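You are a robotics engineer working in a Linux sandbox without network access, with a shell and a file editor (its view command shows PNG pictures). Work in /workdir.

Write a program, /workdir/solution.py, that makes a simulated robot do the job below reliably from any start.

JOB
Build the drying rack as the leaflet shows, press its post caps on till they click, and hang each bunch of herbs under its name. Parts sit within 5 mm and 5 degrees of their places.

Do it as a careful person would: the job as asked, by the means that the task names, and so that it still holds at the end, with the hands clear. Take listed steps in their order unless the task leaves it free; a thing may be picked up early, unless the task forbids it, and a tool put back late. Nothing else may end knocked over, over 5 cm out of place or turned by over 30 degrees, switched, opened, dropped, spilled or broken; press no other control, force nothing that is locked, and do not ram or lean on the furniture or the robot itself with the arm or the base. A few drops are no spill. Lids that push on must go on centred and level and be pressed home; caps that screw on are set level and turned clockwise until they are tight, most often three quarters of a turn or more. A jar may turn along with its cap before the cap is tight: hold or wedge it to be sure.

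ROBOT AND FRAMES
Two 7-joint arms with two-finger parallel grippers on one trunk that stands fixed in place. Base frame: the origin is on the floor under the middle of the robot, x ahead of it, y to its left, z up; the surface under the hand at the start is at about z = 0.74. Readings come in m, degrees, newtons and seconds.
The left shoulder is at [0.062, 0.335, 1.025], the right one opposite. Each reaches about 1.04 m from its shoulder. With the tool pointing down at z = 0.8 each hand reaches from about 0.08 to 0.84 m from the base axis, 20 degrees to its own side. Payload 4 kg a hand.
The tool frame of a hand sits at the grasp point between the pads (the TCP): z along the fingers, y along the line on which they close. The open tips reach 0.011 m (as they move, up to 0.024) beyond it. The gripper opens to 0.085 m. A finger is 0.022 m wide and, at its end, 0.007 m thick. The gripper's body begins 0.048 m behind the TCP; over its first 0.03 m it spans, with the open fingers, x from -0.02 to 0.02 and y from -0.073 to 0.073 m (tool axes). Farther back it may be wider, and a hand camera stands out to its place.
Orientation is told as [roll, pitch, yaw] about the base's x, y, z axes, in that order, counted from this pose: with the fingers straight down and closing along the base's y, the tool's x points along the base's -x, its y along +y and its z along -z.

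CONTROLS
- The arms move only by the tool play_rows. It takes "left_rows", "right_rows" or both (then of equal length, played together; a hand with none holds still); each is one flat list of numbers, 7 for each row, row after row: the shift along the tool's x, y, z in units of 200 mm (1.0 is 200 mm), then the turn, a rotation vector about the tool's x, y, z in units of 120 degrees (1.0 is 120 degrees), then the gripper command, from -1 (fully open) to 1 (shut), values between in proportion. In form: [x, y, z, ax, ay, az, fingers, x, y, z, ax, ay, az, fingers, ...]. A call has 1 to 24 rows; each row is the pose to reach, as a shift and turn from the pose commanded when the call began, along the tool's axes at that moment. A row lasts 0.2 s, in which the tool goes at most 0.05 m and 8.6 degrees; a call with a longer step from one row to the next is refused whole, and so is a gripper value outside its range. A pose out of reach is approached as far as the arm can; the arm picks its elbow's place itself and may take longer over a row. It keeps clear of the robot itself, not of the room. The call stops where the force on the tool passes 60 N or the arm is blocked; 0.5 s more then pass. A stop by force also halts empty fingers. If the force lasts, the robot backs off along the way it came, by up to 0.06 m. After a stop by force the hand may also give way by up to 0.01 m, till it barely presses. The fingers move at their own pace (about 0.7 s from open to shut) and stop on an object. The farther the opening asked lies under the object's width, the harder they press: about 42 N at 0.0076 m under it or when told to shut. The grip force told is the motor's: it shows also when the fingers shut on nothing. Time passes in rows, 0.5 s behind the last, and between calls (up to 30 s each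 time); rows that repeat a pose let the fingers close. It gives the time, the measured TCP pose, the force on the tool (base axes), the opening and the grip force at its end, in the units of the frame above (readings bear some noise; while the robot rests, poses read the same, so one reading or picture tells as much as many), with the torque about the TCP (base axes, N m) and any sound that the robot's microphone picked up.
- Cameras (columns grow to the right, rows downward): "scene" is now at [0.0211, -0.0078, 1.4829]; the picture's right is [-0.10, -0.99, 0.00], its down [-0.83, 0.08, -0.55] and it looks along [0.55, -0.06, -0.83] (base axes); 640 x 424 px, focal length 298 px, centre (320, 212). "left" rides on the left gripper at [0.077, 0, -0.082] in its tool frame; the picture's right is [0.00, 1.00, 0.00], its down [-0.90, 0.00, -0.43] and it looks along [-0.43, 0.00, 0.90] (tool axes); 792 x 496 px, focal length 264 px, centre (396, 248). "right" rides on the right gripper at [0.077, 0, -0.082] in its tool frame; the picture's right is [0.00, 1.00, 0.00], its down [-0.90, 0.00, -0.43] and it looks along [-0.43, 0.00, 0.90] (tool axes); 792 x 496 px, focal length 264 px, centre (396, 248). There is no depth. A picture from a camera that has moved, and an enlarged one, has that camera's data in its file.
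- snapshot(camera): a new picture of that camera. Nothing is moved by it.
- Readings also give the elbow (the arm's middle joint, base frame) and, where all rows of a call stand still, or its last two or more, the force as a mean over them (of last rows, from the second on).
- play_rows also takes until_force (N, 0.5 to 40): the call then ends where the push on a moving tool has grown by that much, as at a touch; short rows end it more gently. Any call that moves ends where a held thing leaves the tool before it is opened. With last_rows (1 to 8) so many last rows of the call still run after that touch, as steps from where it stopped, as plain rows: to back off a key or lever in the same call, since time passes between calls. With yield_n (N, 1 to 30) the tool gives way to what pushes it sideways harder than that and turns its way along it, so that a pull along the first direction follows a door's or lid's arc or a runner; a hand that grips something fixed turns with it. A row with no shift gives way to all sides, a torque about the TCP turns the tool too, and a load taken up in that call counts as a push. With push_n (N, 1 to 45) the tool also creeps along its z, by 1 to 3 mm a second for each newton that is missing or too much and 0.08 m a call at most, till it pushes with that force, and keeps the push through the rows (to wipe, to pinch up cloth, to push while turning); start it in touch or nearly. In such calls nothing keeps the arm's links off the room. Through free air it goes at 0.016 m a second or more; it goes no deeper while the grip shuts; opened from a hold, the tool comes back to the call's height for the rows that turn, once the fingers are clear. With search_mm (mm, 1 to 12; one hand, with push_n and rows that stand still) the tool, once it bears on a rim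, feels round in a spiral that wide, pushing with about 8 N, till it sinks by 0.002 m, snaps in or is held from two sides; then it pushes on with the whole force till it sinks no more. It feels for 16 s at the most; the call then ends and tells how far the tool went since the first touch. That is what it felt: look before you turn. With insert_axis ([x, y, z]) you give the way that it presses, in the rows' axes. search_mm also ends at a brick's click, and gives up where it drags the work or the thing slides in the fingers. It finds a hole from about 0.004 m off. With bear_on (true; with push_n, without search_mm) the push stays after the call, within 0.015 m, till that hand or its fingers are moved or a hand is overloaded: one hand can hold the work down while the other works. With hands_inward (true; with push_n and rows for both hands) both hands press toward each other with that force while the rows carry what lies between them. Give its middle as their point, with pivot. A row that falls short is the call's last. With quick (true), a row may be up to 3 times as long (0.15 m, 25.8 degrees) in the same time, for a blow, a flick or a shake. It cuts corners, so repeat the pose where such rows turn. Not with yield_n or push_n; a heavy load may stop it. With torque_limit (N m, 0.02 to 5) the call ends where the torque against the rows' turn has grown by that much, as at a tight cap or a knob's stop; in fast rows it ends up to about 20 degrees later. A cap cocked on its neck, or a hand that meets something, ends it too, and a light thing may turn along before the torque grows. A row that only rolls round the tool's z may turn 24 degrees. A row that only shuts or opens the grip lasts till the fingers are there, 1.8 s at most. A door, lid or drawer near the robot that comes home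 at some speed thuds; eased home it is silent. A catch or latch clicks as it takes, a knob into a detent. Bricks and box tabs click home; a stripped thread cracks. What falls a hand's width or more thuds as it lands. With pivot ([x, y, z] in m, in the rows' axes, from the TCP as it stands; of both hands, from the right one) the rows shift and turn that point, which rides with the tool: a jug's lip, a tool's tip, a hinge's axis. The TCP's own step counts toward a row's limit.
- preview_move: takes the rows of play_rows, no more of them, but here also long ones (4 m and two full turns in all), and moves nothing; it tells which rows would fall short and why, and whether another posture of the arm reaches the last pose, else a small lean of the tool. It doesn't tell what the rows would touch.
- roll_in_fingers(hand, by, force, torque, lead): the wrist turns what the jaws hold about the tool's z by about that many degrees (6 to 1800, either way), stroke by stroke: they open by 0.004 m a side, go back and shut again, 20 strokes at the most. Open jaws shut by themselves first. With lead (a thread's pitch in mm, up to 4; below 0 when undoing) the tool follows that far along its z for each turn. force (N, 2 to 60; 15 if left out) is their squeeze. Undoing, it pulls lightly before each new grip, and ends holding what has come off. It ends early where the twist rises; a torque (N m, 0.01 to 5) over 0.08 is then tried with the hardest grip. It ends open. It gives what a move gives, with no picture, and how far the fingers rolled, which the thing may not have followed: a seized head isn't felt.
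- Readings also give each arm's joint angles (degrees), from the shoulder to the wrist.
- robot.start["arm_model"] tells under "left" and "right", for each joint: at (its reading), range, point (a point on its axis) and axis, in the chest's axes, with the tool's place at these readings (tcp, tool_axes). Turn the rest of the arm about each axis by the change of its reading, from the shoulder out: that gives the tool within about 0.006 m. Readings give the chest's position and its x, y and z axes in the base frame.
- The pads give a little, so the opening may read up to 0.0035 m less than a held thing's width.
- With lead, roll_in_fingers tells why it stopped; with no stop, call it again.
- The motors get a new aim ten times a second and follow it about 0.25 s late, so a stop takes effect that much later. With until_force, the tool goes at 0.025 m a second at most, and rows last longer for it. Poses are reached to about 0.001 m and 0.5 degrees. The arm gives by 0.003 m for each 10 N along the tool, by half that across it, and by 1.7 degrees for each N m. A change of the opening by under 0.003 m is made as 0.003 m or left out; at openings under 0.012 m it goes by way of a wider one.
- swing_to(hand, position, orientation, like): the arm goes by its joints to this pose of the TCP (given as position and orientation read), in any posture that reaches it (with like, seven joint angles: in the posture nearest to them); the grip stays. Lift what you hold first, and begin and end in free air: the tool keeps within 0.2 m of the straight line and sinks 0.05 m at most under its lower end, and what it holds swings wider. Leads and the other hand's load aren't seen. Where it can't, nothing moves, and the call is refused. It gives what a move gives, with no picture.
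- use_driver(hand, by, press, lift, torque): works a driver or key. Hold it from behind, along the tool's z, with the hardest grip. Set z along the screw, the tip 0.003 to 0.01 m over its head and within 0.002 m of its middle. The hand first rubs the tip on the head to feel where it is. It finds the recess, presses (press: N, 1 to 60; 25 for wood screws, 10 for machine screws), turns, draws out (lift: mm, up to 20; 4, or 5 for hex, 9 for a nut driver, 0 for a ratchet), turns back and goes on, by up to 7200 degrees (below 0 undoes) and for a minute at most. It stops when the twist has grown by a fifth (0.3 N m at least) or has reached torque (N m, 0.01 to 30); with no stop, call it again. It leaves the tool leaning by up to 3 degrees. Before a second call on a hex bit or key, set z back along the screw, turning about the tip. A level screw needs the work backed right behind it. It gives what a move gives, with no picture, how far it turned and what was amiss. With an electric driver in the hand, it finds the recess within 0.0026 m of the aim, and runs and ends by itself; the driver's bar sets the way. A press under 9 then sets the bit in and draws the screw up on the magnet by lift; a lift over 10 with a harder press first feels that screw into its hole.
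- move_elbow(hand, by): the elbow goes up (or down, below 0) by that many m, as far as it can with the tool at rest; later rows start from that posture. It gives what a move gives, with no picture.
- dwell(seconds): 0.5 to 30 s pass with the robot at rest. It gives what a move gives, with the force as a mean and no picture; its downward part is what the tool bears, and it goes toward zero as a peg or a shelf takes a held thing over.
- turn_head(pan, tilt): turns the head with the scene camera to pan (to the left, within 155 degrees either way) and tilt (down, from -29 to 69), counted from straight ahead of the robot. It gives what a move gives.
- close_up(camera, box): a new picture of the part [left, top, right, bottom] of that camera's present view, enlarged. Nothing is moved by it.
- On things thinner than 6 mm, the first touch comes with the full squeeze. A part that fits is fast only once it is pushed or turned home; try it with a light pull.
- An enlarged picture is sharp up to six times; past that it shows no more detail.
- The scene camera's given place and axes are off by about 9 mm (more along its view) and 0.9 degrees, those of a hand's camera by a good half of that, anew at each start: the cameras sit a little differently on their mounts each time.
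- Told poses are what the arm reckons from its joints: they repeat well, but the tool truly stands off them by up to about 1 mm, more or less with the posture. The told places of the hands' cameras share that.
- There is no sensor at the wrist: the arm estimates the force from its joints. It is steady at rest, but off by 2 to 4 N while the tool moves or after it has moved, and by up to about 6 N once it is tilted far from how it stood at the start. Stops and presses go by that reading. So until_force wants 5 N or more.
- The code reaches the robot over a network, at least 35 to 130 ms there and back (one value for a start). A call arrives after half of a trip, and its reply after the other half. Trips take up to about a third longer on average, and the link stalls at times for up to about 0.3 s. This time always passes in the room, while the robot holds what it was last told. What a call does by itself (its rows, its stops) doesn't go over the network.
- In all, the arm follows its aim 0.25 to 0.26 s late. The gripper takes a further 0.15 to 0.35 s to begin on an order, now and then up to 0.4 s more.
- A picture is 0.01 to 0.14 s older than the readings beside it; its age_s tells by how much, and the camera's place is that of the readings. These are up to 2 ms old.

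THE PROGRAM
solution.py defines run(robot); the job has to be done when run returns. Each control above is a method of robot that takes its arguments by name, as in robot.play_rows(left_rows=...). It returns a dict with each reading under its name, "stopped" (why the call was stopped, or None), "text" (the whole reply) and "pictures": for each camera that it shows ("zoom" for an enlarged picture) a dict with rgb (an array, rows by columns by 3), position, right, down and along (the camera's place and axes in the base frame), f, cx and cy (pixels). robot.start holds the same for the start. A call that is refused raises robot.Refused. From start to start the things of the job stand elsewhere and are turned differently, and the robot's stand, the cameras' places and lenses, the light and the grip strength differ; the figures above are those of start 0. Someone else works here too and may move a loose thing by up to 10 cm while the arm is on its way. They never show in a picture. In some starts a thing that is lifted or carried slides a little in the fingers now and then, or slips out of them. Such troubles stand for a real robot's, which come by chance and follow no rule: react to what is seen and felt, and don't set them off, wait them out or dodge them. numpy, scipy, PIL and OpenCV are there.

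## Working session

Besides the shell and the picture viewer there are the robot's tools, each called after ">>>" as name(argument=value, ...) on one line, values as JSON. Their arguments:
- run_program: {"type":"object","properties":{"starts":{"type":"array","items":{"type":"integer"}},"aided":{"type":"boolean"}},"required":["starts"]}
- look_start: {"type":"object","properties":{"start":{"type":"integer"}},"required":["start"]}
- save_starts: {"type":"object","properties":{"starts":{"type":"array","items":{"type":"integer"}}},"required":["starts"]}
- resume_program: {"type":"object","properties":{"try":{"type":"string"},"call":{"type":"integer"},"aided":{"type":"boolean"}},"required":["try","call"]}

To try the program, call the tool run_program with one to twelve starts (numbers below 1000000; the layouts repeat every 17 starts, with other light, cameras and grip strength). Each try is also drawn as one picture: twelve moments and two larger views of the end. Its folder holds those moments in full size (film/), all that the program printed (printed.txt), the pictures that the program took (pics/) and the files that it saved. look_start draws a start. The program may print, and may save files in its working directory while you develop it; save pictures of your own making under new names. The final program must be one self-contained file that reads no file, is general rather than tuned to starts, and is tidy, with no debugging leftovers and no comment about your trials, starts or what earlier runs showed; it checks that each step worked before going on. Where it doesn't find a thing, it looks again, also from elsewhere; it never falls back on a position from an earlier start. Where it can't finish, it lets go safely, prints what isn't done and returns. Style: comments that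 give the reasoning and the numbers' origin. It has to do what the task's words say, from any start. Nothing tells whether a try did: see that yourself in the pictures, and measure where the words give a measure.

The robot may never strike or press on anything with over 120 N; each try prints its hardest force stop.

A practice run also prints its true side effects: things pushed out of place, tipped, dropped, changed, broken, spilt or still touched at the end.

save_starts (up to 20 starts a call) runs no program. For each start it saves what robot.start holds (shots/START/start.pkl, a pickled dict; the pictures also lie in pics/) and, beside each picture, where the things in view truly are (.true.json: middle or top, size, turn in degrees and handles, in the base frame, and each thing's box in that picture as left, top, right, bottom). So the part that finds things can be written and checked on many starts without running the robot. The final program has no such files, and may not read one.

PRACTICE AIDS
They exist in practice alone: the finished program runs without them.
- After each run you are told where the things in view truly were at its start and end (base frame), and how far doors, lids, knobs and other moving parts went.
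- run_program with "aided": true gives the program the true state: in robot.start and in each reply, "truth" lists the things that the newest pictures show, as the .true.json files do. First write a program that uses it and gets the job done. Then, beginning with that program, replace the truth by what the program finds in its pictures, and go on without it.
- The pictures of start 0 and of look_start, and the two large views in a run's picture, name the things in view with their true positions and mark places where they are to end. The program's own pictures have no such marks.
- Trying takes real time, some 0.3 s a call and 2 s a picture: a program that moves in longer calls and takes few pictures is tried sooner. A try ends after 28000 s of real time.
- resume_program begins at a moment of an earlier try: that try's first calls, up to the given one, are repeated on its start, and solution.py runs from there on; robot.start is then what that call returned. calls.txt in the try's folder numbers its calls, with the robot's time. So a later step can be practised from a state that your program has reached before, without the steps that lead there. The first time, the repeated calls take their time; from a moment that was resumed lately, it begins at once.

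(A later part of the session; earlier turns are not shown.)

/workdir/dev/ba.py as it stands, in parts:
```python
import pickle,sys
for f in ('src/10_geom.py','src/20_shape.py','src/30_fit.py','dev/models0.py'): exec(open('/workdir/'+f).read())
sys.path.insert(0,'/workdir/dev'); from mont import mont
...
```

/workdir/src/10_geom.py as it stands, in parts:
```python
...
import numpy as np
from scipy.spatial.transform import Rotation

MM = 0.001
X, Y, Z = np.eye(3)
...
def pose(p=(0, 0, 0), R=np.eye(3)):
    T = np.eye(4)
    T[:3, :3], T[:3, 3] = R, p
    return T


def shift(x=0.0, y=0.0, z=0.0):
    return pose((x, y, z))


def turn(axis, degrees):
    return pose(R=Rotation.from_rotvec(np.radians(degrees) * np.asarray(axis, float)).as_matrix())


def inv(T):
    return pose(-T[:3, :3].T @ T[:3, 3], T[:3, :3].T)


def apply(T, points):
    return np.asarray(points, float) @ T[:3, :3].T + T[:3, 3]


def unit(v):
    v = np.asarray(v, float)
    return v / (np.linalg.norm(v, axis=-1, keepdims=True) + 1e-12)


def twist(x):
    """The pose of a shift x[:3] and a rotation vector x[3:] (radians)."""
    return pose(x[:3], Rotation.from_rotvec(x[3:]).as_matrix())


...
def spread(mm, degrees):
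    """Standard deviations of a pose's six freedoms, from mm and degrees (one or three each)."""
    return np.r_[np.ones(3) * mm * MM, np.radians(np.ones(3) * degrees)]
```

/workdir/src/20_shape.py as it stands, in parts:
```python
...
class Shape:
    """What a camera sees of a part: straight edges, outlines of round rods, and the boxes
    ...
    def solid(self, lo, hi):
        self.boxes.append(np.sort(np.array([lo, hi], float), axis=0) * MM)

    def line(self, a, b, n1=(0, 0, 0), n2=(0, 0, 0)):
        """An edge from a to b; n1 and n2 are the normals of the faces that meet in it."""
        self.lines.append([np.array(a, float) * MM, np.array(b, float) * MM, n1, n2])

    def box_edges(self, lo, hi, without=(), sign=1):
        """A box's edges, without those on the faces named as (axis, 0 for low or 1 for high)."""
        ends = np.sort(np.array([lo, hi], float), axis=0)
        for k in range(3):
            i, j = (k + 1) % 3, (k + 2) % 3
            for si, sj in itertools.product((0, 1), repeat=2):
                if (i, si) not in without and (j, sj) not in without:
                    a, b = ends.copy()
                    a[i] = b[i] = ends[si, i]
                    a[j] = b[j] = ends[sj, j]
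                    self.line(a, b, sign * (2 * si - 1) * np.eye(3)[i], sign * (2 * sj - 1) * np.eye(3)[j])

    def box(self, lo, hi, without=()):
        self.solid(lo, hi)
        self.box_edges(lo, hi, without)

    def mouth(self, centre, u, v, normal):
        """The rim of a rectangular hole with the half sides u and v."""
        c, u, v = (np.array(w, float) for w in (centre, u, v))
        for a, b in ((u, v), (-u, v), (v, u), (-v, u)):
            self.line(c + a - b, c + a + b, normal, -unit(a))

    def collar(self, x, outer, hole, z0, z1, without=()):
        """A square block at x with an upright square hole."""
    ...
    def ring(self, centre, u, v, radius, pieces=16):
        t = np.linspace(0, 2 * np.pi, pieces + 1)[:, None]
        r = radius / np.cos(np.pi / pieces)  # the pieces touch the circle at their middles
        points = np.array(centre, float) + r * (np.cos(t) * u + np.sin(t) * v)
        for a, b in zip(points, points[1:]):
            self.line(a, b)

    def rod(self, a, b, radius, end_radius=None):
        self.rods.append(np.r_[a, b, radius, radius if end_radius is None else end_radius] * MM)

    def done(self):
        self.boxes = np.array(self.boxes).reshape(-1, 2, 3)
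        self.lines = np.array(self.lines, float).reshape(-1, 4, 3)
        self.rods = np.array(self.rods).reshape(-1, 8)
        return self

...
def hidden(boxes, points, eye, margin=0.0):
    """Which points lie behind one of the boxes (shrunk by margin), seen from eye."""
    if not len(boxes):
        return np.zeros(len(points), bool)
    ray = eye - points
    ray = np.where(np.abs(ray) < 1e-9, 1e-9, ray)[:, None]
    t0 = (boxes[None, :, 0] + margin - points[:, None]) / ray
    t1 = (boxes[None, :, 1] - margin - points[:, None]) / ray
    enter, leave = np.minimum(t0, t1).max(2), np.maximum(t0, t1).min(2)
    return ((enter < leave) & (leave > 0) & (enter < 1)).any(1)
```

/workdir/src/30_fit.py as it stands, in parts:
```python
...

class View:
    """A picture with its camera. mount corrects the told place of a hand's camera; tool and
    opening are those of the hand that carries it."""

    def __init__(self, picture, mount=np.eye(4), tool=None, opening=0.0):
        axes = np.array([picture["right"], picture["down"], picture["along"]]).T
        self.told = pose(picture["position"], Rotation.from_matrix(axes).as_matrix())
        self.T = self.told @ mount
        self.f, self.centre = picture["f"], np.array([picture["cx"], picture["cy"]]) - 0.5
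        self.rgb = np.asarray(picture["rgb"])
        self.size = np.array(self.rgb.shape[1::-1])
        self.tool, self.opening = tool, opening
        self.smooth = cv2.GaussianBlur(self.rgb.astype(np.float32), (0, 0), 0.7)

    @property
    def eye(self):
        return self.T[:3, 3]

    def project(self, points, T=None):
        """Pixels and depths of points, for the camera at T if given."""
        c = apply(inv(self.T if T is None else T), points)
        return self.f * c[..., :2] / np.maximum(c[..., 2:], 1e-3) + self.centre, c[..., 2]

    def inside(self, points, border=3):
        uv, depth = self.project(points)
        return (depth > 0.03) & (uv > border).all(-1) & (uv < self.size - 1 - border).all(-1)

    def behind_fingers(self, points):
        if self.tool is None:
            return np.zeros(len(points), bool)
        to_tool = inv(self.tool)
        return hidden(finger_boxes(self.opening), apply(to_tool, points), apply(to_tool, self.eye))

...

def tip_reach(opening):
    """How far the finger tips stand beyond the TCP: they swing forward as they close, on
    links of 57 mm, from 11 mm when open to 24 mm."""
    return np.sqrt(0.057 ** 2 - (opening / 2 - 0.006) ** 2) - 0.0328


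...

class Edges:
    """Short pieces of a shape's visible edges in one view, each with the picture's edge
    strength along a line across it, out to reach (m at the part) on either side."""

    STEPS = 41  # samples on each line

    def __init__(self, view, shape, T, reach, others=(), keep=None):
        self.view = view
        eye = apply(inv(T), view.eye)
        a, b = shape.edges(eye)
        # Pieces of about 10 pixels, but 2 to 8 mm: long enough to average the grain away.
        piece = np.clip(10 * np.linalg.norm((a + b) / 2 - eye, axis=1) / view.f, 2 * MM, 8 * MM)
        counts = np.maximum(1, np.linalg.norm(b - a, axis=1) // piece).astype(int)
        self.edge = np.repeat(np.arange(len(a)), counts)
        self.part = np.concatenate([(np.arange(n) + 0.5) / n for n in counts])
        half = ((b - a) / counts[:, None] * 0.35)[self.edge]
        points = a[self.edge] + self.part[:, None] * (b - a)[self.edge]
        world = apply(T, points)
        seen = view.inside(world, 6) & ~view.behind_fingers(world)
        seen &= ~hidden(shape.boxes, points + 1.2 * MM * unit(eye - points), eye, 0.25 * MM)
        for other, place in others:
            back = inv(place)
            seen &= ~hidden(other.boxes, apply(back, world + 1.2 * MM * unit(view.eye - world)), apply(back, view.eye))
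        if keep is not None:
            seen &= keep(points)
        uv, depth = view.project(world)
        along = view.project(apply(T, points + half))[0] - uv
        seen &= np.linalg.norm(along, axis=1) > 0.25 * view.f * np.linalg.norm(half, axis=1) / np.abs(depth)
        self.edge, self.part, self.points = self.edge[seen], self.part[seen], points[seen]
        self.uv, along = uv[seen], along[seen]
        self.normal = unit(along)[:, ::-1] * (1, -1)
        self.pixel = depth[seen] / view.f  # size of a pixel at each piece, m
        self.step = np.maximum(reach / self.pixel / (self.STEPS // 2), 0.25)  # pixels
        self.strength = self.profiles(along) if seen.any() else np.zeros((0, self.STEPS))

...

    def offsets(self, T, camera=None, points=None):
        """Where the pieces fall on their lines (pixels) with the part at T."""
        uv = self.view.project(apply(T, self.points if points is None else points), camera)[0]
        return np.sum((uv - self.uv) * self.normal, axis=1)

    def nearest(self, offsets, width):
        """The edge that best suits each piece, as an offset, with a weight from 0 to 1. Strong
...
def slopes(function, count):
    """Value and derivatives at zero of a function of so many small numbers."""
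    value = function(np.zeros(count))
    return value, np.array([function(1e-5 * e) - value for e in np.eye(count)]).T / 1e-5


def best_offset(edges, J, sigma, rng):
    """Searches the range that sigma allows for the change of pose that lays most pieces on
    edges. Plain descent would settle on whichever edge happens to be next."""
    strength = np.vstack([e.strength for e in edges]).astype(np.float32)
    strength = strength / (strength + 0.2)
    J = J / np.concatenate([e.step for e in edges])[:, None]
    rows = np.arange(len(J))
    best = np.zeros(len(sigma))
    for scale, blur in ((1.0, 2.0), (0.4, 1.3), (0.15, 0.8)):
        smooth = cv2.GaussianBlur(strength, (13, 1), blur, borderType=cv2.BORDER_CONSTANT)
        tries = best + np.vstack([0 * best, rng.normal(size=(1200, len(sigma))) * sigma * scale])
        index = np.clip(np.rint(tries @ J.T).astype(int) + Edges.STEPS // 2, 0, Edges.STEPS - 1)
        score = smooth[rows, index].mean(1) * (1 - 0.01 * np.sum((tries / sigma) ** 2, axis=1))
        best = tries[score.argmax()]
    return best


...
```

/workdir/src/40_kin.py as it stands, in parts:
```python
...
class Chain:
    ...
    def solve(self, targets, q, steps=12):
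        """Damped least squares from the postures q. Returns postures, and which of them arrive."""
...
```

View /workdir/pics/m.png

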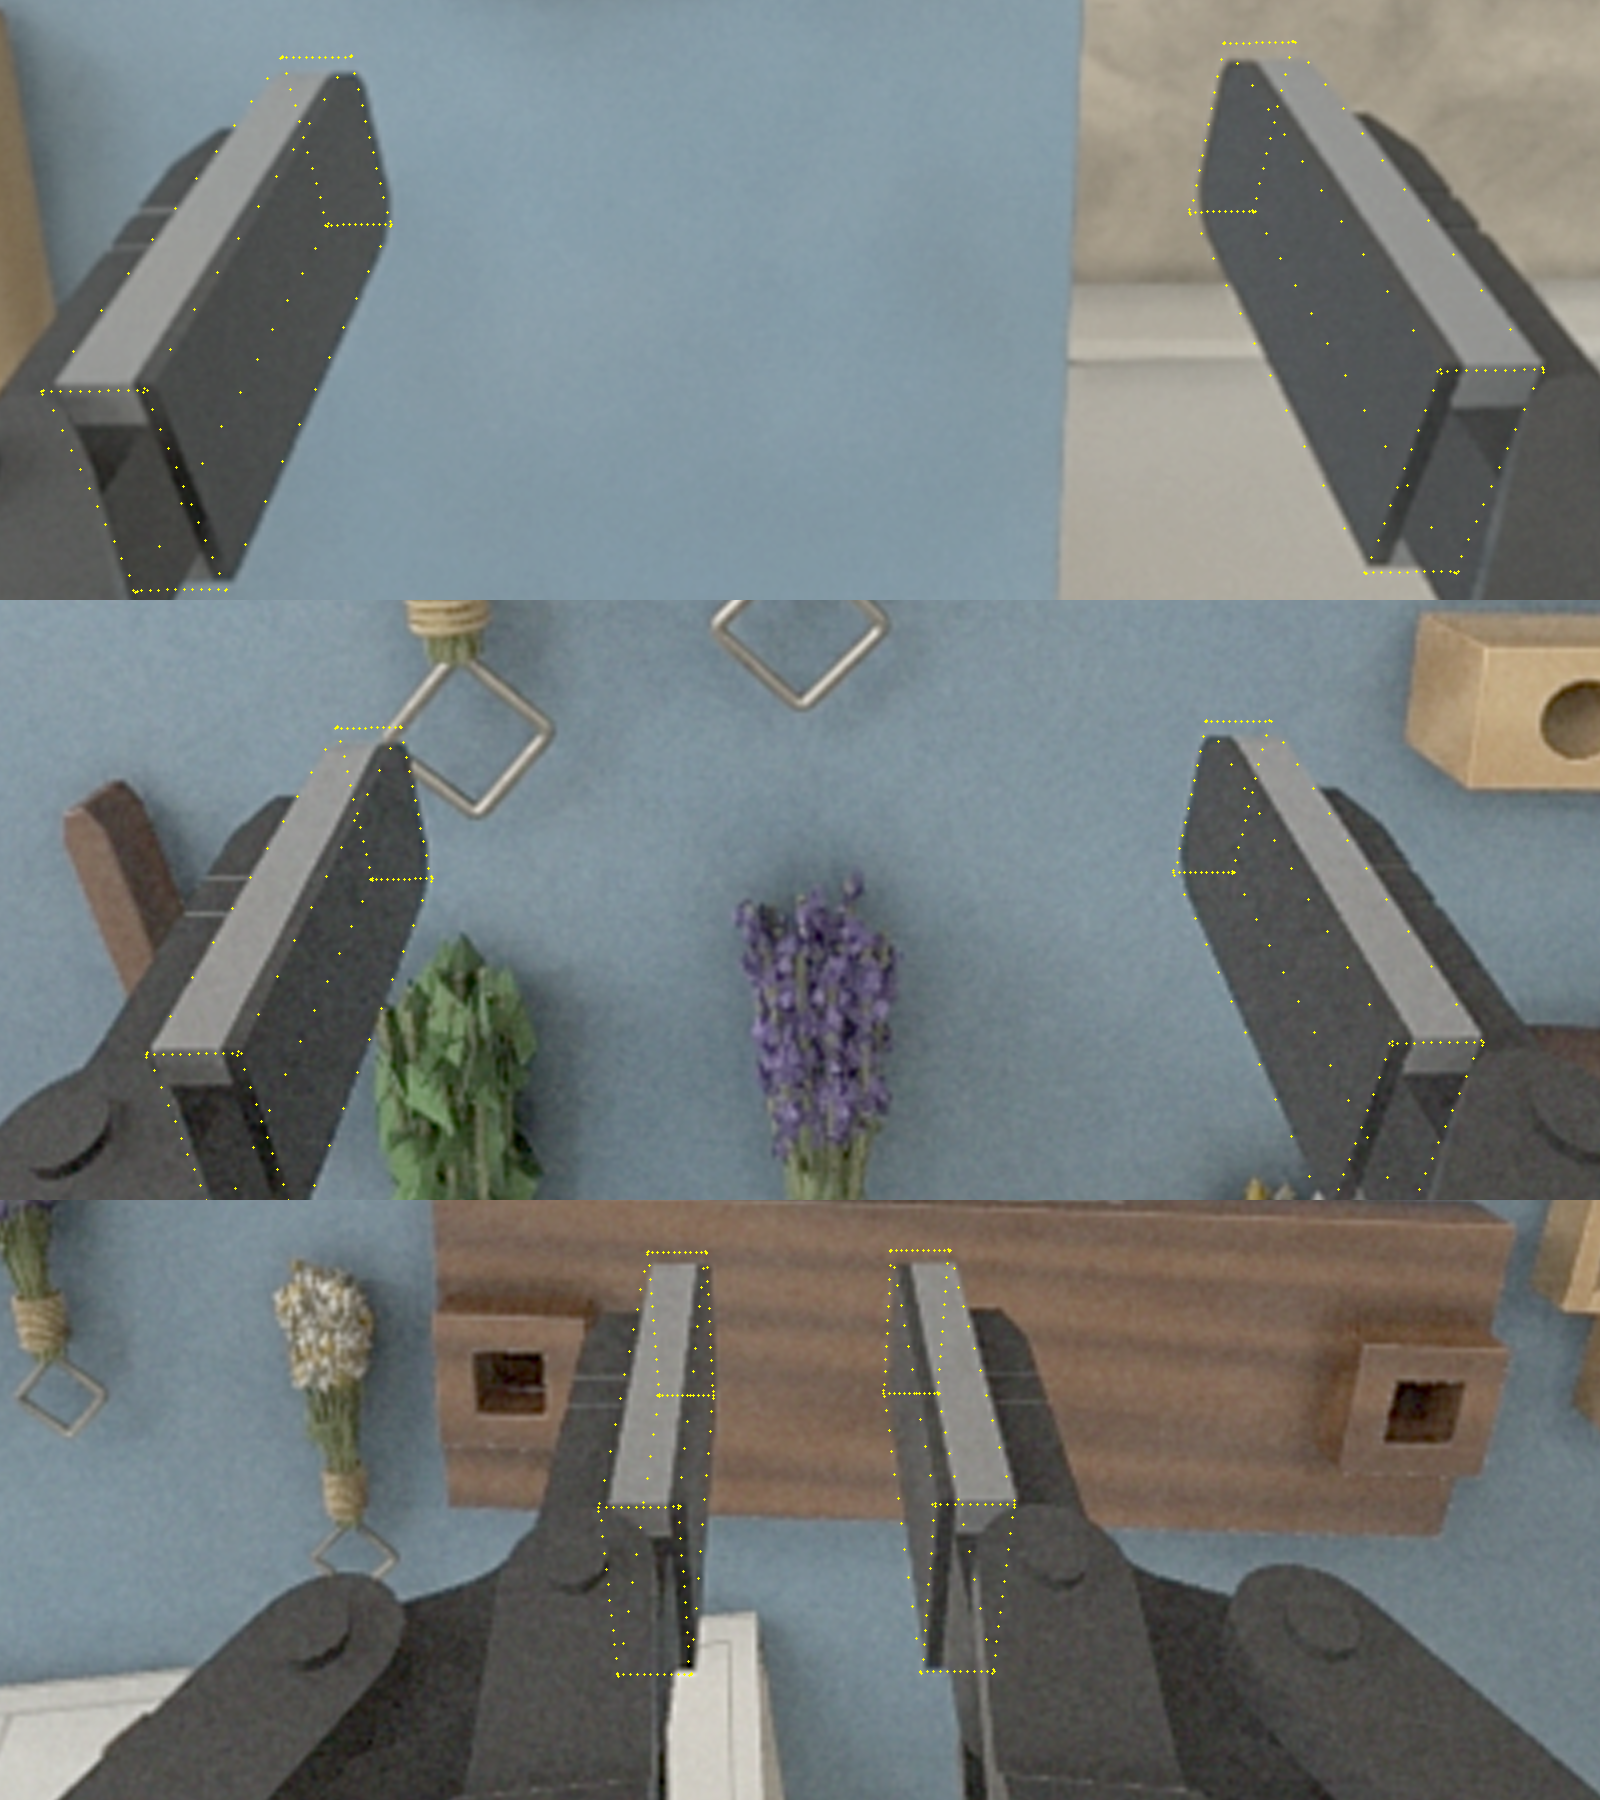

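```bash
cd /workdir; cp src/30_fit.py dev/old_fit.py; cp src/20_shape.py dev/old_shape.py; sed -i "s#'src/20_shape.py','src/30_fit.py'#'dev/old_shape.py','dev/old_fit.py'#" dev/ba.py
cat > src/25_parts.py <<'EOF'
# The sizes are in mm, measured on the parts in close pictures. The rack's frame is the base's:
# x along it, y to the back, z up from its underside. The lettered side is its front.
POST_X = 135           # sockets, screen ears and rail holes from the middle
SOCKET_TOP = 34
SOCKET_FLOOR = 4
POST_SHOULDER = 241    # from the post's foot, as are the next two
POST_TIP = 270
KEY_HOLES = (52, 94)   # middles of the 9 x 13 holes for the 8 x 12 keys
RAIL_HEIGHT = 18
PEG_PITCH = 39
PEG_TIP = 49           # from the rail's middle line; the knob is its last 6 mm
LOOP = 13.5            # from the middle of a bunch's diamond loop to its corners


def base_shape():
    s = Shape()
    s.box((-160, -55, 0), (160, 55, 18.5))
    for x in (-POST_X, POST_X):
        s.collar(x, 44, 20.8, 18.5, SOCKET_TOP, without=[(2, 0)])
    return s.done()


def post_shape():
    """Its foot is at the origin and its key holes run along y."""
    s = Shape()
    s.box((-10, -10, 0), (10, 10, POST_SHOULDER))
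    s.rod((0, 0, POST_SHOULDER), (0, 0, POST_TIP - 3), 6)
    s.rod((0, 0, POST_TIP - 3), (0, 0, POST_TIP), 6, 3.5)
    s.ring((0, 0, POST_TIP), X, Y, 3.5, 8)
    s.solid((-4.5, -4.5, POST_SHOULDER), (4.5, 4.5, POST_TIP))
    for z, side in itertools.product(KEY_HOLES, (-1, 1)):
        s.mouth((0, 10 * side, z), 4.5 * X, 6.4 * Z, side * Y)
    return s.done()


def screen_shape():
    s = Shape()
    s.box_edges((-113, -45, 0), (113, 45, 16))
    s.mouth((0, 0, 16), 105 * X, 37 * Y, Z)
    for side in (-1, 1):
        s.solid((-113, 45 * side, 0), (113, 37 * side, 16))
        s.solid((114 * side, -45, 0), (105 * side, 45, 16))
        s.collar(POST_X * side, 42, 22.5, 0, 16, without=[(0, int(side < 0))])
        s.mouth((POST_X * side, 0, 0), 11.25 * X, 11.25 * Y, -Z)
    return s.done()


def peg_x(index):
    return (index - 2.5) * PEG_PITCH


def rail_shape():
    """Its pegs point to the front, each under a 37 x 17 label."""
    s = Shape()
    s.box((-152, -12, 0), (152, 12, RAIL_HEIGHT))
    for side, z in itertools.product((-1, 1), (0, RAIL_HEIGHT)):
        s.ring((POST_X * side, 0, z), X, Y, 6.5)
    for x in map(peg_x, range(6)):
        s.rod((x, -12, 9), (x, 6 - PEG_TIP, 9), 2.9)
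        s.rod((x, 6 - PEG_TIP, 9), (x, 3.5 - PEG_TIP, 9), 3, 4.8)
        s.rod((x, 2.5 - PEG_TIP, 9), (x, -PEG_TIP, 9), 4.8, 2.8)
        s.solid((x - 2.2, -12, 6.8), (x + 2.2, -PEG_TIP, 11.2))
        corners = np.array([(-1, -1, 0), (1, -1, 0), (1, 1, 0), (-1, 1, 0)]) * (18.5, 8.5, 0) + (x, 0, RAIL_HEIGHT)
        for i in range(4):
            s.line(corners[i - 1], corners[i])
    return s.done()


def key_shape():
    """Its shaft runs along y from the origin, where the head begins. The tip tapers sideways only."""
    s = Shape()
    s.box((-10, -29, -6), (10, 0, 6))
    s.box((-4, 0, -6), (4, 37, 6), without=[(1, 0), (1, 1)])
    s.solid((-1.6, 37, -6), (1.6, 42, 6))
    for a in (-1, 1):
        s.line((-1.6, 42, 6 * a), (1.6, 42, 6 * a), Y, a * Z)
        s.line((1.6 * a, 42, -6), (1.6 * a, 42, 6))
        for b in (-1, 1):
            s.line((4 * a, 37, 6 * b), (1.6 * a, 42, 6 * b), a * X, b * Z)
    return s.done()


def cap_shape():
    """Its mouth is at the origin and its dome at +z."""
    s = Shape()
    profile = ((0, 11), (15, 11), (19, 10.3), (23, 8.4), (26, 5.5))
    for (z0, r0), (z1, r1) in zip(profile, profile[1:]):
        s.rod((0, 0, z0), (0, 0, z1), r0, r1)
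    s.ring((0, 0, 0), X, Y, 10.8)
    s.ring((0, 0, 0), X, Y, 6.3, 12)
    s.solid((-9.8, -4.5, 0), (9.8, 4.5, 19))
    s.solid((-4.5, -9.8, 0), (4.5, 9.8, 19))
    s.solid((-7.6, -7.6, 0), (7.6, 7.6, 20))
    s.solid((-4, -4, 0), (4, 4, 27))
    return s.done()


def bunch_shape():
    """The middle of its loop is the origin; it hangs along -z, and a peg passes along y."""
    s = Shape()
    corners = LOOP * np.array([X, Z, -X, -Z])
    for i in range(4):
        s.rod(corners[i - 1], corners[i], 1.1)
    s.rod((0, 0, -36), (0, 0, -19), 6.2)      # the twine
    s.rod((0, 0, -19), (0, 0, -13.5), 4.5)    # the stems' ends
    s.solid((-4.3, -4.3, -50), (4.3, 4.3, -14))
    s.solid((-8, -7, -70), (8, 7, -50))
    s.solid((-13, -11, -104), (13, 11, -70))
    return s.done()


def pad_shape(opening):
    """What a hand's own camera sees of its 22 x 37.5 pads, in the tool frame: the dark inner
    faces and the pale strips beside them."""
    s = Shape()
    y, z = opening / 2 / MM, tip_reach(opening) / MM
    for side in (-1, 1):
        s.line((-11, side * y, z - 3), (-11, side * y, z - 37))
        s.line((-8, side * y, z), (8, side * y, z))
        for out in (1.1, 7.2):
            s.line((11, side * (y + out), z - 3), (11, side * (y + out), z - 37))
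        s.line((11, side * (y + 1.5), z - 37.5), (11, side * (y + 7), z - 37.5))
    return s.done()


class Kind:
    """A kind of part: its shape, how many the kit has, its outer bulk (boxes, mm), its tone
    and the ways it can lie on the table, the usual one first."""

    def __init__(self, name, shape, count, bulk, tone, lies):
        self.name, self.shape, self.count, self.tone = name, shape, count, tone
        self.bulk = np.sort(np.array(bulk, float), axis=1) * MM
        self.corners = np.array([c for lo, hi in self.bulk for c in itertools.product(*zip(lo, hi))])
        self.middle = (self.corners.min(0) + self.corners.max(0)) / 2
        self.length = np.ptp(self.corners, axis=0).max()
        self.rests = [shift(z=-apply(R, self.corners - self.middle)[:, 2].min()) @ R @ pose(-self.middle) for R in lies]

    def balls(self):
        """The bulk filled with balls (x, y, z, radius), for keeping it clear while it is carried."""
        balls = []
        for lo, hi in self.bulk:
            radius = max((hi - lo).min() / 2, 6 * MM)
            steps = [np.linspace(a + radius, b - radius, int((b - a) / radius / 2.5) + 1) if b - a > 2.6 * radius
                     else [(a + b) / 2] for a, b in zip(lo, hi)]
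            balls += [(*c, 1.3 * radius) for c in itertools.product(*steps)]
        return np.array(balls)


FLAT = np.eye(4)
BASE = Kind("base", base_shape(), 1, [[(-160, -55, 0), (160, 55, 18.5)], [(-157, -22, 18), (-113, 22, 34)],
                                      [(113, -22, 18), (157, 22, 34)]], "dark", [FLAT])
POST = Kind("post", post_shape(), 2, [[(-10, -10, 0), (10, 10, 241)], [(-6, -6, 241), (6, 6, 270)]], "light",
            [turn(Y, 90), turn(X, 90)])
SCREEN = Kind("screen", screen_shape(), 2,
              [[(-113, -45, 0), (113, -37, 16)], [(-113, 37, 0), (113, 45, 16)], [(-113, -45, 0), (-105, 45, 16)],
               [(105, -45, 0), (113, 45, 16)], [(-156, -21, 0), (-113, 21, 16)], [(113, -21, 0), (156, 21, 16)]],
              "light", [FLAT])
RAIL = Kind("rail", rail_shape(), 1, [[(-152, -12, 0), (152, 12, 18)]]
            + [[(peg_x(i) - 4, -PEG_TIP, 5), (peg_x(i) + 4, -12, 13)] for i in range(6)], "light", [FLAT])
KEY = Kind("key", key_shape(), 4, [[(-10, -29, -6), (10, 0, 6)], [(-4, 0, -6), (4, 42, 6)]], "dark", [FLAT])
CAP = Kind("cap", cap_shape(), 2, [[(-11, -11, 0), (11, 11, 20)], [(-7, -7, 20), (7, 7, 28)]], "dark", [turn(X, 90)])
BUNCH = Kind("bunch", bunch_shape(), 6, [[(-15, -12, -108), (15, 12, -68)], [(-9, -8, -68), (9, 8, -48)],
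                                         [(-6, -6, -48), (6, 6, -14)], [(-14, -1, -14), (14, 1, 15)]], "herb", [turn(X, 90)])
KINDS = (BASE, SCREEN, RAIL, POST, BUNCH, KEY, CAP)  # large first: their outlines hold look-alikes of the small


EOF
python3 - <<'EOF'
s=open('/workdir/src/30_fit.py').read()
a=s.index("class View:"); b=s.index("    @property\n    def eye")
s=s[:a]+'''class View:
    """A picture with its camera. mount corrects the camera's told place; blocked tells which
    points the robot itself hides."""

    def __init__(self, camera, picture, mount=np.eye(4), blocked=None):
        axes = np.array([picture["right"], picture["down"], picture["along"]]).T
        self.camera, self.blocked = camera, blocked or (lambda points, eye: np.zeros(len(points), bool))
        self.T = pose(picture["position"], Rotation.from_matrix(axes).as_matrix()) @ mount
        self.f, self.centre = picture["f"], np.array([picture["cx"], picture["cy"]]) - 0.5
        self.smooth = cv2.GaussianBlur(np.asarray(picture["rgb"], np.float32), (0, 0), 0.7)
        self.size = np.array(self.smooth.shape[1::-1])

'''+s[b:]
a=s.index("    def inside("); b=s.index("    def at(")
s=s[:a]+'''    def shows(self, points, border=3):
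        uv, depth = self.project(points)
        seen = (depth > 0.03) & (uv > border).all(-1) & (uv < self.size - 1 - border).all(-1)
        seen[seen] = ~self.blocked(points[seen], self.eye)
        return seen

'''+s[b:]
s=s.replace("view.inside(world, 6) & ~view.behind_fingers(world)","view.shows(world, 6)")
a=s.index("def tip_reach"); b=s.index("class Edges")
fing=s[a:b]; s=s[:a]+s[b:]
a=s.index("def best_offset")
s=s[:a]+'''def best_offset(edges, J, sigma):
    """Searches the range that sigma allows for the change of pose that lays most pieces on
    edges. Plain descent would settle on whichever edge happens to be next."""
    rng = np.random.default_rng(0)
    strength = np.vstack([e.strength for e in edges]).astype(np.float32)
    rows = np.arange(0, len(J), 1 + len(J) // 500)
    strength = strength / (strength + 0.2)
    J = (J / np.concatenate([e.step for e in edges])[:, None])[rows]
    best = np.zeros(len(sigma))
    for scale, blur in ((1.0, 2.0), (0.4, 1.3), (0.15, 0.8)):
        smooth = cv2.GaussianBlur(strength, (13, 1), blur, borderType=cv2.BORDER_CONSTANT)
        tries = best + np.vstack([0 * best, rng.normal(size=(1200, len(sigma))) * sigma * scale])
        index = np.clip(np.rint(tries @ J.T).astype(int) + Edges.STEPS // 2, 0, Edges.STEPS - 1)
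        score = smooth[rows, index].mean(1) * (1 - 0.01 * np.sum((tries / sigma) ** 2, axis=1))
        best = tries[score.argmax()]
    return best


class Guess:
    """A pose that fit() may improve: T may be off by sigma along and about the axes of frame.
    With a shape it is a part's pose, and keep may choose the edges to go by. Without one it is
    the correction of a camera's place, in the camera's own axes."""

    def __init__(self, shape, T, sigma, frame, keep=None):
        self.shape, self.T, self.sigma, self.frame, self.keep = shape, T, np.maximum(sigma, 1e-6), frame, keep
        self.share = 0.0  # of the visible edges, how many were found where the pose puts them

    def at(self, x):
        return self.frame @ twist(x) @ inv(self.frame) @ self.T

    def reach(self):
        """How far its edges may lie from where they are expected."""
        points = 0.7 * Z[None] if self.shape is None else apply(self.T, self.shape.edges(Z)[0])
        if self.keep is not None:
            points = points[self.keep(apply(inv(self.T), points))]
        lever = np.linalg.norm(apply(inv(self.frame), points), axis=1).max(initial=0)
        return 2.5 * max(self.sigma[:3].max(), lever * self.sigma[3:].max())


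def fit(guesses, views, others=(), cameras=None):
    """Moves the guesses till their edges match the views. others are (shape, pose) of things
    that may hide them; cameras maps a camera's name to the guess of its correction."""
    cameras = cameras or {}
    unknowns = list(guesses) + list(cameras.values())
    slot = {id(u): slice(6 * i, 6 * i + 6) for i, u in enumerate(unknowns)}
    sigma = np.concatenate([u.sigma for u in unknowns])
    x = np.zeros(len(sigma))
    told = {id(v): v.T for v in views}

    def eye(view, x):
        camera = cameras.get(view.camera)
        return told[id(view)] if camera is None else told[id(view)] @ camera.at(x[slot[id(camera)]])

    def offsets(guess, edges, x):
        return edges.offsets(guess.at(x[slot[id(guess)]]), eye(edges.view, x))

    def measure(reach):
        """All edge pieces, with how each moves with the unknowns."""
        pieces, rows = [], []
        for view in views:
            view.T = eye(view, x)
            for g in guesses:
                rest = list(others) + [(o.shape, o.at(x[slot[id(o)]])) for o in guesses if o is not g]
                edges = Edges(view, g.shape, g.at(x[slot[id(g)]]), reach(g), rest, g.keep)
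                if len(edges.uv):
                    J = np.zeros((len(edges.uv), len(x)))
                    for u in filter(None, (g, cameras.get(view.camera))):
                        spot = np.eye(len(x))[slot[id(u)]]
                        J[:, slot[id(u)]] = slopes(lambda d: offsets(g, edges, x + d @ spot), 6)
                    pieces.append((g, edges))
                    rows.append(J)
        return pieces, np.vstack(rows or [np.zeros((0, len(x)))])

    def search(group, reach):
        pieces, J = measure(reach)
        for u in group:
            mine = np.abs(J[:, slot[id(u)]]).sum(1) > 0
            ends = np.cumsum([len(e.uv) for _, e in pieces])
            edges = [e for (_, e), end in zip(pieces, ends) if mine[end - 1]]
            if edges:
                x[slot[id(u)]] += best_offset(edges, J[mine][:, slot[id(u)]], u.sigma)

    loose = [c for c in cameras.values() if c.reach() > 3 * MM]
    if loose:
        search(loose, lambda g: min(max(c.reach() for c in loose), 45 * MM))
    search(guesses, lambda g: np.clip(g.reach(), 2 * MM, 20 * MM))
    found = {}
    for reach in (3 * MM, 1.5 * MM):
        pieces, J = measure(lambda g: reach)
        if not pieces:
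            break
        noise = np.concatenate([e.noise for _, e in pieces])
        for width in np.geomspace(reach / 3, 0.35 * MM, 4):
            now = [offsets(g, e, x) for g, e in pieces]
            found = {(id(g), id(e)): e.nearest(o, width) for (g, e), o in zip(pieces, now)}
            place, weight = np.hstack(list(found.values()))
            # Neighbouring pieces share their errors, so four count as one against the prior.
            w = weight / noise ** 2 / 4
            x += np.linalg.solve(J.T * w @ J + np.diag(sigma ** -2), J.T @ (w * (place - np.concatenate(now))) - x / sigma ** 2)
    for view in views:
        view.T = eye(view, x)
    for u in unknowns:
        weights = np.concatenate([w for (owner, _), (_, w) in found.items() if owner == id(u)] or [[]])
        u.T, u.share = u.at(x[slot[id(u)]]), np.sum(weights > 0.25) / max(len(weights), 8)


'''
s=s.replace('''    """Value and derivatives at zero of a function of so many small numbers."""''','''    """Derivatives at zero of a function of so many small numbers."""''').replace("return value, np.array([function","return np.array([function")
s=s.replace("""        self.edge = np.repeat(np.arange(len(a)), counts)
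        self.part = np.concatenate([(np.arange(n) + 0.5) / n for n in counts])
        half = ((b - a) / counts[:, None] * 0.35)[self.edge]
        points = a[self.edge] + self.part[:, None] * (b - a)[self.edge]""","""        edge = np.repeat(np.arange(len(a)), counts)
        part = np.concatenate([(np.arange(n) + 0.5) / n for n in counts])
        half = ((b - a) / counts[:, None] * 0.35)[edge]
        points = a[edge] + part[:, None] * (b - a)[edge]""")
s=s.replace("""        self.edge, self.part, self.points = self.edge[seen], self.part[seen], points[seen]
        self.uv, along = uv[seen], along[seen]""","""        self.points, self.uv, along = points[seen], uv[seen], along[seen]""")
s=s.replace("""    def offsets(self, T, camera=None, points=None):
        \"\"\"Where the pieces fall on their lines (pixels) with the part at T.\"\"\"
        uv = self.view.project(apply(T, self.points if points is None else points), camera)[0]""","""    def offsets(self, T, camera):
        \"\"\"Where the pieces fall on their lines (pixels) for these poses of part and camera.\"\"\"
        uv = self.view.project(apply(T, self.points), camera)[0]""")
s=s.replace("""            back = inv(place)
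            seen &= ~hidden(other.boxes, apply(back, world + 1.2 * MM * unit(view.eye - world)), apply(back, view.eye))""","""            near = apply(inv(place), world[seen] + 1.2 * MM * unit(view.eye - world[seen]))
            seen[seen] = ~hidden(other.boxes, near, apply(inv(place), view.eye))""")
open('/workdir/src/30_fit.py','w').write(s)
t=open('/workdir/src/20_shape.py').read()+fing
t=t.replace('''    def box_edges(self, lo, hi, without=(), sign=1):''','''    def box_edges(self, lo, hi, without=()):''').replace("sign * (2 * si","(2 * si").replace("sign * (2 * sj","(2 * sj")
t=t.replace('''    if not len(boxes):
        return np.zeros(len(points), bool)
    ray = eye - points
''','''    if not len(boxes):
        return np.zeros(len(points), bool)
    if len(boxes) > 4:  # most rays miss the box around them all
        near = hidden(np.array([[boxes.min((0, 1)), boxes.max((0, 1))]]), points, eye)
        near[near] = np.any([hidden(boxes[i:i + 4], points[near], eye, margin) for i in range(0, len(boxes), 4)], axis=0)
        return near
    ray = eye - points
''')
open('/workdir/src/20_shape.py','w').write(t)
EOF
cat > src/35_find.py <<'EOF'
# ---------------------------------------------------------------- finding parts on the table

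def tones(view):
    """The picture as brightness, warmth (red over blue) and green, in logarithms and relative
    to the table, which cancels the light's strength and cast. The table is the bluest of the
    colours that fill much of the picture."""
    if not hasattr(view, "tones"):
        r, g, b = np.log(view.smooth + 14).transpose(2, 0, 1)
        colour = np.dstack([(r + g + b) / 3, r - b, g - (r + b) / 2])
        sample = colour[::3, ::3].reshape(-1, 3)
        sample = sample[sample[:, 0] > np.log(55)]  # the black fingers have no colour to speak of
        counts, bounds = np.histogram(sample[:, 1], np.arange(-0.9, 0.12, 0.02))
        counts = np.convolve(counts, [1, 2, 3, 2, 1], "same")
        peak = np.argmax((counts >= np.roll(counts, -1)) & (counts >= 0.2 * counts.max()))
        table = sample[np.abs(sample[:, 1] - bounds[peak] - 0.01) < 0.05]
        view.tones = colour - (np.median(table, axis=0) if len(table) else 0)
        # Shade moves the table's colour by up to 0.1; the palest flowers lie 0.3 from it.
        view.things = np.clip((np.hypot(view.tones[..., 1], 1.6 * view.tones[..., 2]) - 0.11) / 0.12, 0, 1)
    return view.tones


def colours(views, points, shapes=(), of="tones"):
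    """The tones (or the share of things other than bare table) at points, averaged over the
    views that show them; NaN where none does."""
    total, count = 0.0, np.zeros(len(points))
    for view in views:
        tones(view)
        seen = view.shows(points)
        for shape, T in shapes:
            seen[seen] = ~hidden(shape.boxes, apply(inv(T), points[seen]), apply(inv(T), view.eye))
        weight = seen / np.sum((points - view.eye) ** 2, axis=1) ** 2  # near views are the sharper
        values = view.at(getattr(view, of), view.project(points)[0]).reshape(len(points), -1)
        total, count = total + weight[:, None] * values, count + weight
    return total / np.where(count > 0, count, np.nan)[:, None]


def average(values, otherwise):
    values = values[np.isfinite(values).all(1)]
    return values.mean(0) if len(values) >= 3 else np.full(values.shape[1], otherwise)


class Plan:
    """A grid over the table, seen from above: rows along x, columns along y."""

    def __init__(self, lo, hi, cell):
        self.lo, self.cell = np.array(lo[:2], float), cell
        self.shape = tuple(np.ceil((np.array(hi[:2]) - self.lo) / cell).astype(int) + 1)

    def point(self, index, z=0.0):
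        index = np.asarray(index, float)
        return np.concatenate([self.lo + index * self.cell, np.full(index.shape[:-1] + (1,), z)], axis=-1)

    def points(self, z):
        return self.point(np.indices(self.shape).reshape(2, -1).T, z)

    def index(self, points):
        return (np.asarray(points)[..., :2] - self.lo) / self.cell

    def footprint(self, boxes, T, margin=0.0):
        mask = np.zeros(self.shape, np.uint8)
        for lo, hi in boxes:
            corners = apply(T, list(itertools.product(*zip(lo - margin, hi + margin))))
            hull = cv2.convexHull(np.rint(16 * self.index(corners)[:, ::-1]).astype(np.int32))
            cv2.fillConvexPoly(mask, hull, 1, cv2.LINE_8, 4)
        return mask > 0


def template(kind, T, cell):
    """A part's plan at T as weights: the part sums to 1, a band of table round it to -1."""
    half = np.ceil((kind.length / 2 * 1.1 + 0.02) / cell) * cell
    plan = Plan((-half, -half), (half - cell / 2, half - cell / 2), cell)
    inside = plan.footprint(kind.shape.boxes, T, -cell / 3)
    filled = binary_fill_holes(plan.footprint(kind.bulk if kind is not BUNCH else kind.shape.boxes, T))
    gap = distance_transform_edt(~filled) * cell
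    band = (gap > 3 * MM) & (gap < 11 * MM)
    return (inside / inside.sum() - band / band.sum()).astype(np.float32)


def candidates(kind, rest, plan, things, level, count):
    """The poses at which a part's plan best matches the map of things."""
    step = 3 if kind.length > 0.2 else 10
    best, yaws = np.full(plan.shape, -1.0, np.float32), np.zeros(plan.shape)
    for yaw in range(0, 360, step):
        score = cv2.filter2D(things, -1, template(kind, turn(Z, yaw) @ rest, plan.cell), borderType=cv2.BORDER_REPLICATE)
        yaws[score > best] = yaw
        best = np.maximum(best, score)
    found = []
    while len(found) < count and best.max() > 0.35:
        index = np.unravel_index(best.argmax(), best.shape)
        found.append(pose(plan.point(index, level)) @ turn(Z, yaws[index]))
        best[plan.footprint(kind.bulk, found[-1] @ rest, 8 * MM)] = -1
        best[index] = -1
    return found


def lying(kind, T, mm, degrees, height=0.7):
    """The guess for a part that lies on the table."""
    return Guess(kind.shape, T, spread((mm, mm, height), (0.15, 0.15, degrees)), pose(apply(T, kind.middle)))


def likeness(kind, T, views, others=()):
    """How well the pictures show this part lying at T, from 0 to 1: it must cover its place
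    in its own tone, with bare table about it."""
    rng = np.random.default_rng(0)
    boxes = kind.shape.boxes
    sizes = np.prod(boxes[:, 1] - boxes[:, 0], axis=1)
    picked = boxes[rng.choice(len(boxes), 300, p=sizes / sizes.sum())]
    inner = apply(T, picked[:, 0] + rng.uniform(0.15, 0.85, (300, 3)) * (picked[:, 1] - picked[:, 0]))
    corners = apply(T, kind.corners)
    plan = Plan(corners.min(0) - 0.012, corners.max(0) + 0.012, 2 * MM)
    gap = distance_transform_edt(~binary_fill_holes(plan.footprint(kind.bulk, T))) * plan.cell
    band = plan.point(np.argwhere((gap > 2 * MM) & (gap < 7 * MM)), corners[:, 2].min())
    cover = colours(views, inner, others, "things")
    if np.isfinite(cover).mean() < 0.4:
        return 0.0
    bare = 1 - average(colours(views, band, list(others) + [(kind.shape, T)], "things"), 1.0)[0]
    light, warmth, green = np.nanmedian(colours(views, inner, others), axis=0)
    # Walnut is 0.3 to 0.9 darker than the table, the pale wood about as bright; both are 0.6 warmer.
    tone = {"dark": light < -0.1 and warmth > 0.35 and green < 0.03, "light": light > -0.3 and warmth > 0.35,
            "herb": stems(T, views) > 0.06}[kind.tone]
    return average(cover, 0.0)[0] * bare * tone


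def patch(T, x, y, z):
    """Points that fill a box (ranges in mm) of a part at T."""
    return apply(T, np.array(list(itertools.product(*(np.linspace(*r, 6) for r in (x, y, z))))) * MM)


def stems(T, views):
    """How green a bunch at T is between its twine and its flowers."""
    return average(colours(views, patch(T, (-3, 3), (-3, 3), (-60, -42))), 0.0)[2]


def settle(kind, T, views, others=(), mm=3.0, degrees=3.0, height=0.7):
    """The fitted pose of a part lying near T, and a score for it from 0 to 1."""
    guess = lying(kind, T, mm, degrees, height)
    fit([guess], views, others)
    return guess.T, likeness(kind, guess.T, views, others) * (0.5 + 0.5 * guess.share)


def spot(kind, views, plan, level, others, count, rests=(0,), height=0.7):
    """Up to count parts of a kind in the views, as (score, pose), the best first. others are
    the (shape, pose) of parts already accounted for."""
    found = []
    for rest in (kind.rests[i] for i in rests):
        middle = apply(rest, kind.middle)[2]
        things = colours(views, plan.points(level + min(middle, 0.012)), others, "things")
        things = np.nan_to_num(things, nan=0.3).reshape(plan.shape).astype(np.float32)
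        for place in candidates(kind, rest, plan, things, level, count + 2):
            # Plans hardly tell a post's foot from its top, or a cap's mouth from its dome.
            yaws = {POST: (0, 180), RAIL: (0, 180), CAP: range(0, 360, 45)}.get(kind, (0,))
            degrees = 1.5 if kind.length > 0.2 else 15 if kind is CAP else 5
            tries = [settle(kind, place @ turn(Z, yaw) @ rest, views, others, 4.0, degrees, height)[::-1] for yaw in yaws]
            found.append(max(tries, key=lambda t: t[0]))
    distinct = []
    for score, T in sorted(found, key=lambda t: -t[0]):
        middle = apply(T, kind.middle)
        if score > 0.45 and all(np.linalg.norm(apply(U, kind.middle) - middle) > 0.02 for _, U in distinct):
            distinct.append((score, T))
    return distinct[:count]


def calibrate_on_pads(view, tool, opening):
    """The shift of a hand's camera (told to about 5 mm) that lays the pads where it sees them."""
    pads = Guess(pad_shape(opening), tool, spread(5, 0), tool)
    fit([pads], [view])
    return inv(view.T) @ tool @ inv(pads.T) @ view.T, pads.share


EOF
sed -i 's/^from scipy.spatial.transform import Rotation/from scipy.ndimage import binary_fill_holes, distance_transform_edt\nfrom scipy.spatial.transform import Rotation/' src/10_geom.py
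cat > dev/load.py <<'EOF'
import pickle,sys,glob,time,json
for f in sorted(glob.glob('/workdir/src/[1-9]*.py')): exec(compile(open(f).read(),f,'exec'))
sys.path.insert(0,'/workdir/dev'); from mont import mont
np.set_printoptions(suppress=True,precision=2,linewidth=170)
R0=np.diag([-1.,1,-1])
def toolof(r,h): return pose(r[h+'_position'],Rotation.from_euler('xyz',r[h+'_orientation'],degrees=True).as_matrix()@R0)
def overlay(v,items,scale=1):
    im=np.clip(255*(v.smooth[:,:,::-1]/255)**0.8,0,255).astype(np.uint8).copy()
    if scale!=1: im=cv2.resize(im,None,fx=scale,fy=scale,interpolation=cv2.INTER_CUBIC)
    for s,T in items:
        e=Edges(v,s,T,1.5*MM,[o for o in items if o[1] is not T])
        if not len(e.uv): continue
        p,w=e.nearest(0*e.step,0.35*MM)
        for uv,ww in zip(e.uv,w): cv2.circle(im,tuple(int(round(((c+.5)*scale-.5)*16)) for c in uv),16,(0,255,0) if ww>.25 else (0,0,255),-1,cv2.LINE_AA,4)
    return im
EOF
cat > dev/t_pad.py <<'EOF'
exec(open('/workdir/dev/load.py').read())
L=pickle.load(open('/workdir/runs/004_start3/log.pkl','rb')); d,m,Ts,cams=pickle.load(open('/workdir/dev/ba.pkl','rb'))
for i in (0,2,8,17,21,25,29,37):
    l=L[i]; h=l['cam']; M=m[h=='right']; v=View(h,l['pic'],M); c,sh=calibrate_on_pads(v,toolof(l['read'],h),l['read'][h+'_width']); print(i,h,c[:3,3]*1000,round(sh,2))
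out=[]
for i in range(37):
    s=pickle.load(open(f'/workdir/shots/{i}/start.pkl','rb'))
    for h in('left','right'):
        v=View(h,s['pictures'][h]); c,sh=calibrate_on_pads(v,toolof(s,h),s[h+'_width']); out.append(np.r_[c[:3,3]*1000,sh])
out=np.array(out); print(out.mean(0),out.std(0),out.min(0),out.max(0)); print(np.sort(out[:,3])[:10])
EOF
time python3 dev/t_pad.py
```

```text
0 left [-0.6   0.65  0.35] 0.71
2 left [-0.57 -0.27  0.49] 0.7
8 left [-0.68  0.39 -0.38] 0.71
17 left [-0.01  0.86  0.39] 0.71
21 left [-0.4  0.5  0.2] 0.71
25 right [-0.43  0.69  0.47] 0.72
29 right [-0.16  0.73  0.6 ] 0.72
37 right [-0.13  0.45  0.59] 0.72
[-0.4   0.96 -0.47  0.64] [3.11 3.23 5.58 0.1 ] [ -7.3   -7.06 -11.38   0.32] [ 7.28  9.36 10.61  0.76]
[0.32 0.33 0.35 0.37 0.38 0.46 0.47 0.48 0.51 0.54]
real	0m1.304s
user	0m1.155s
sys	0m0.237s
```

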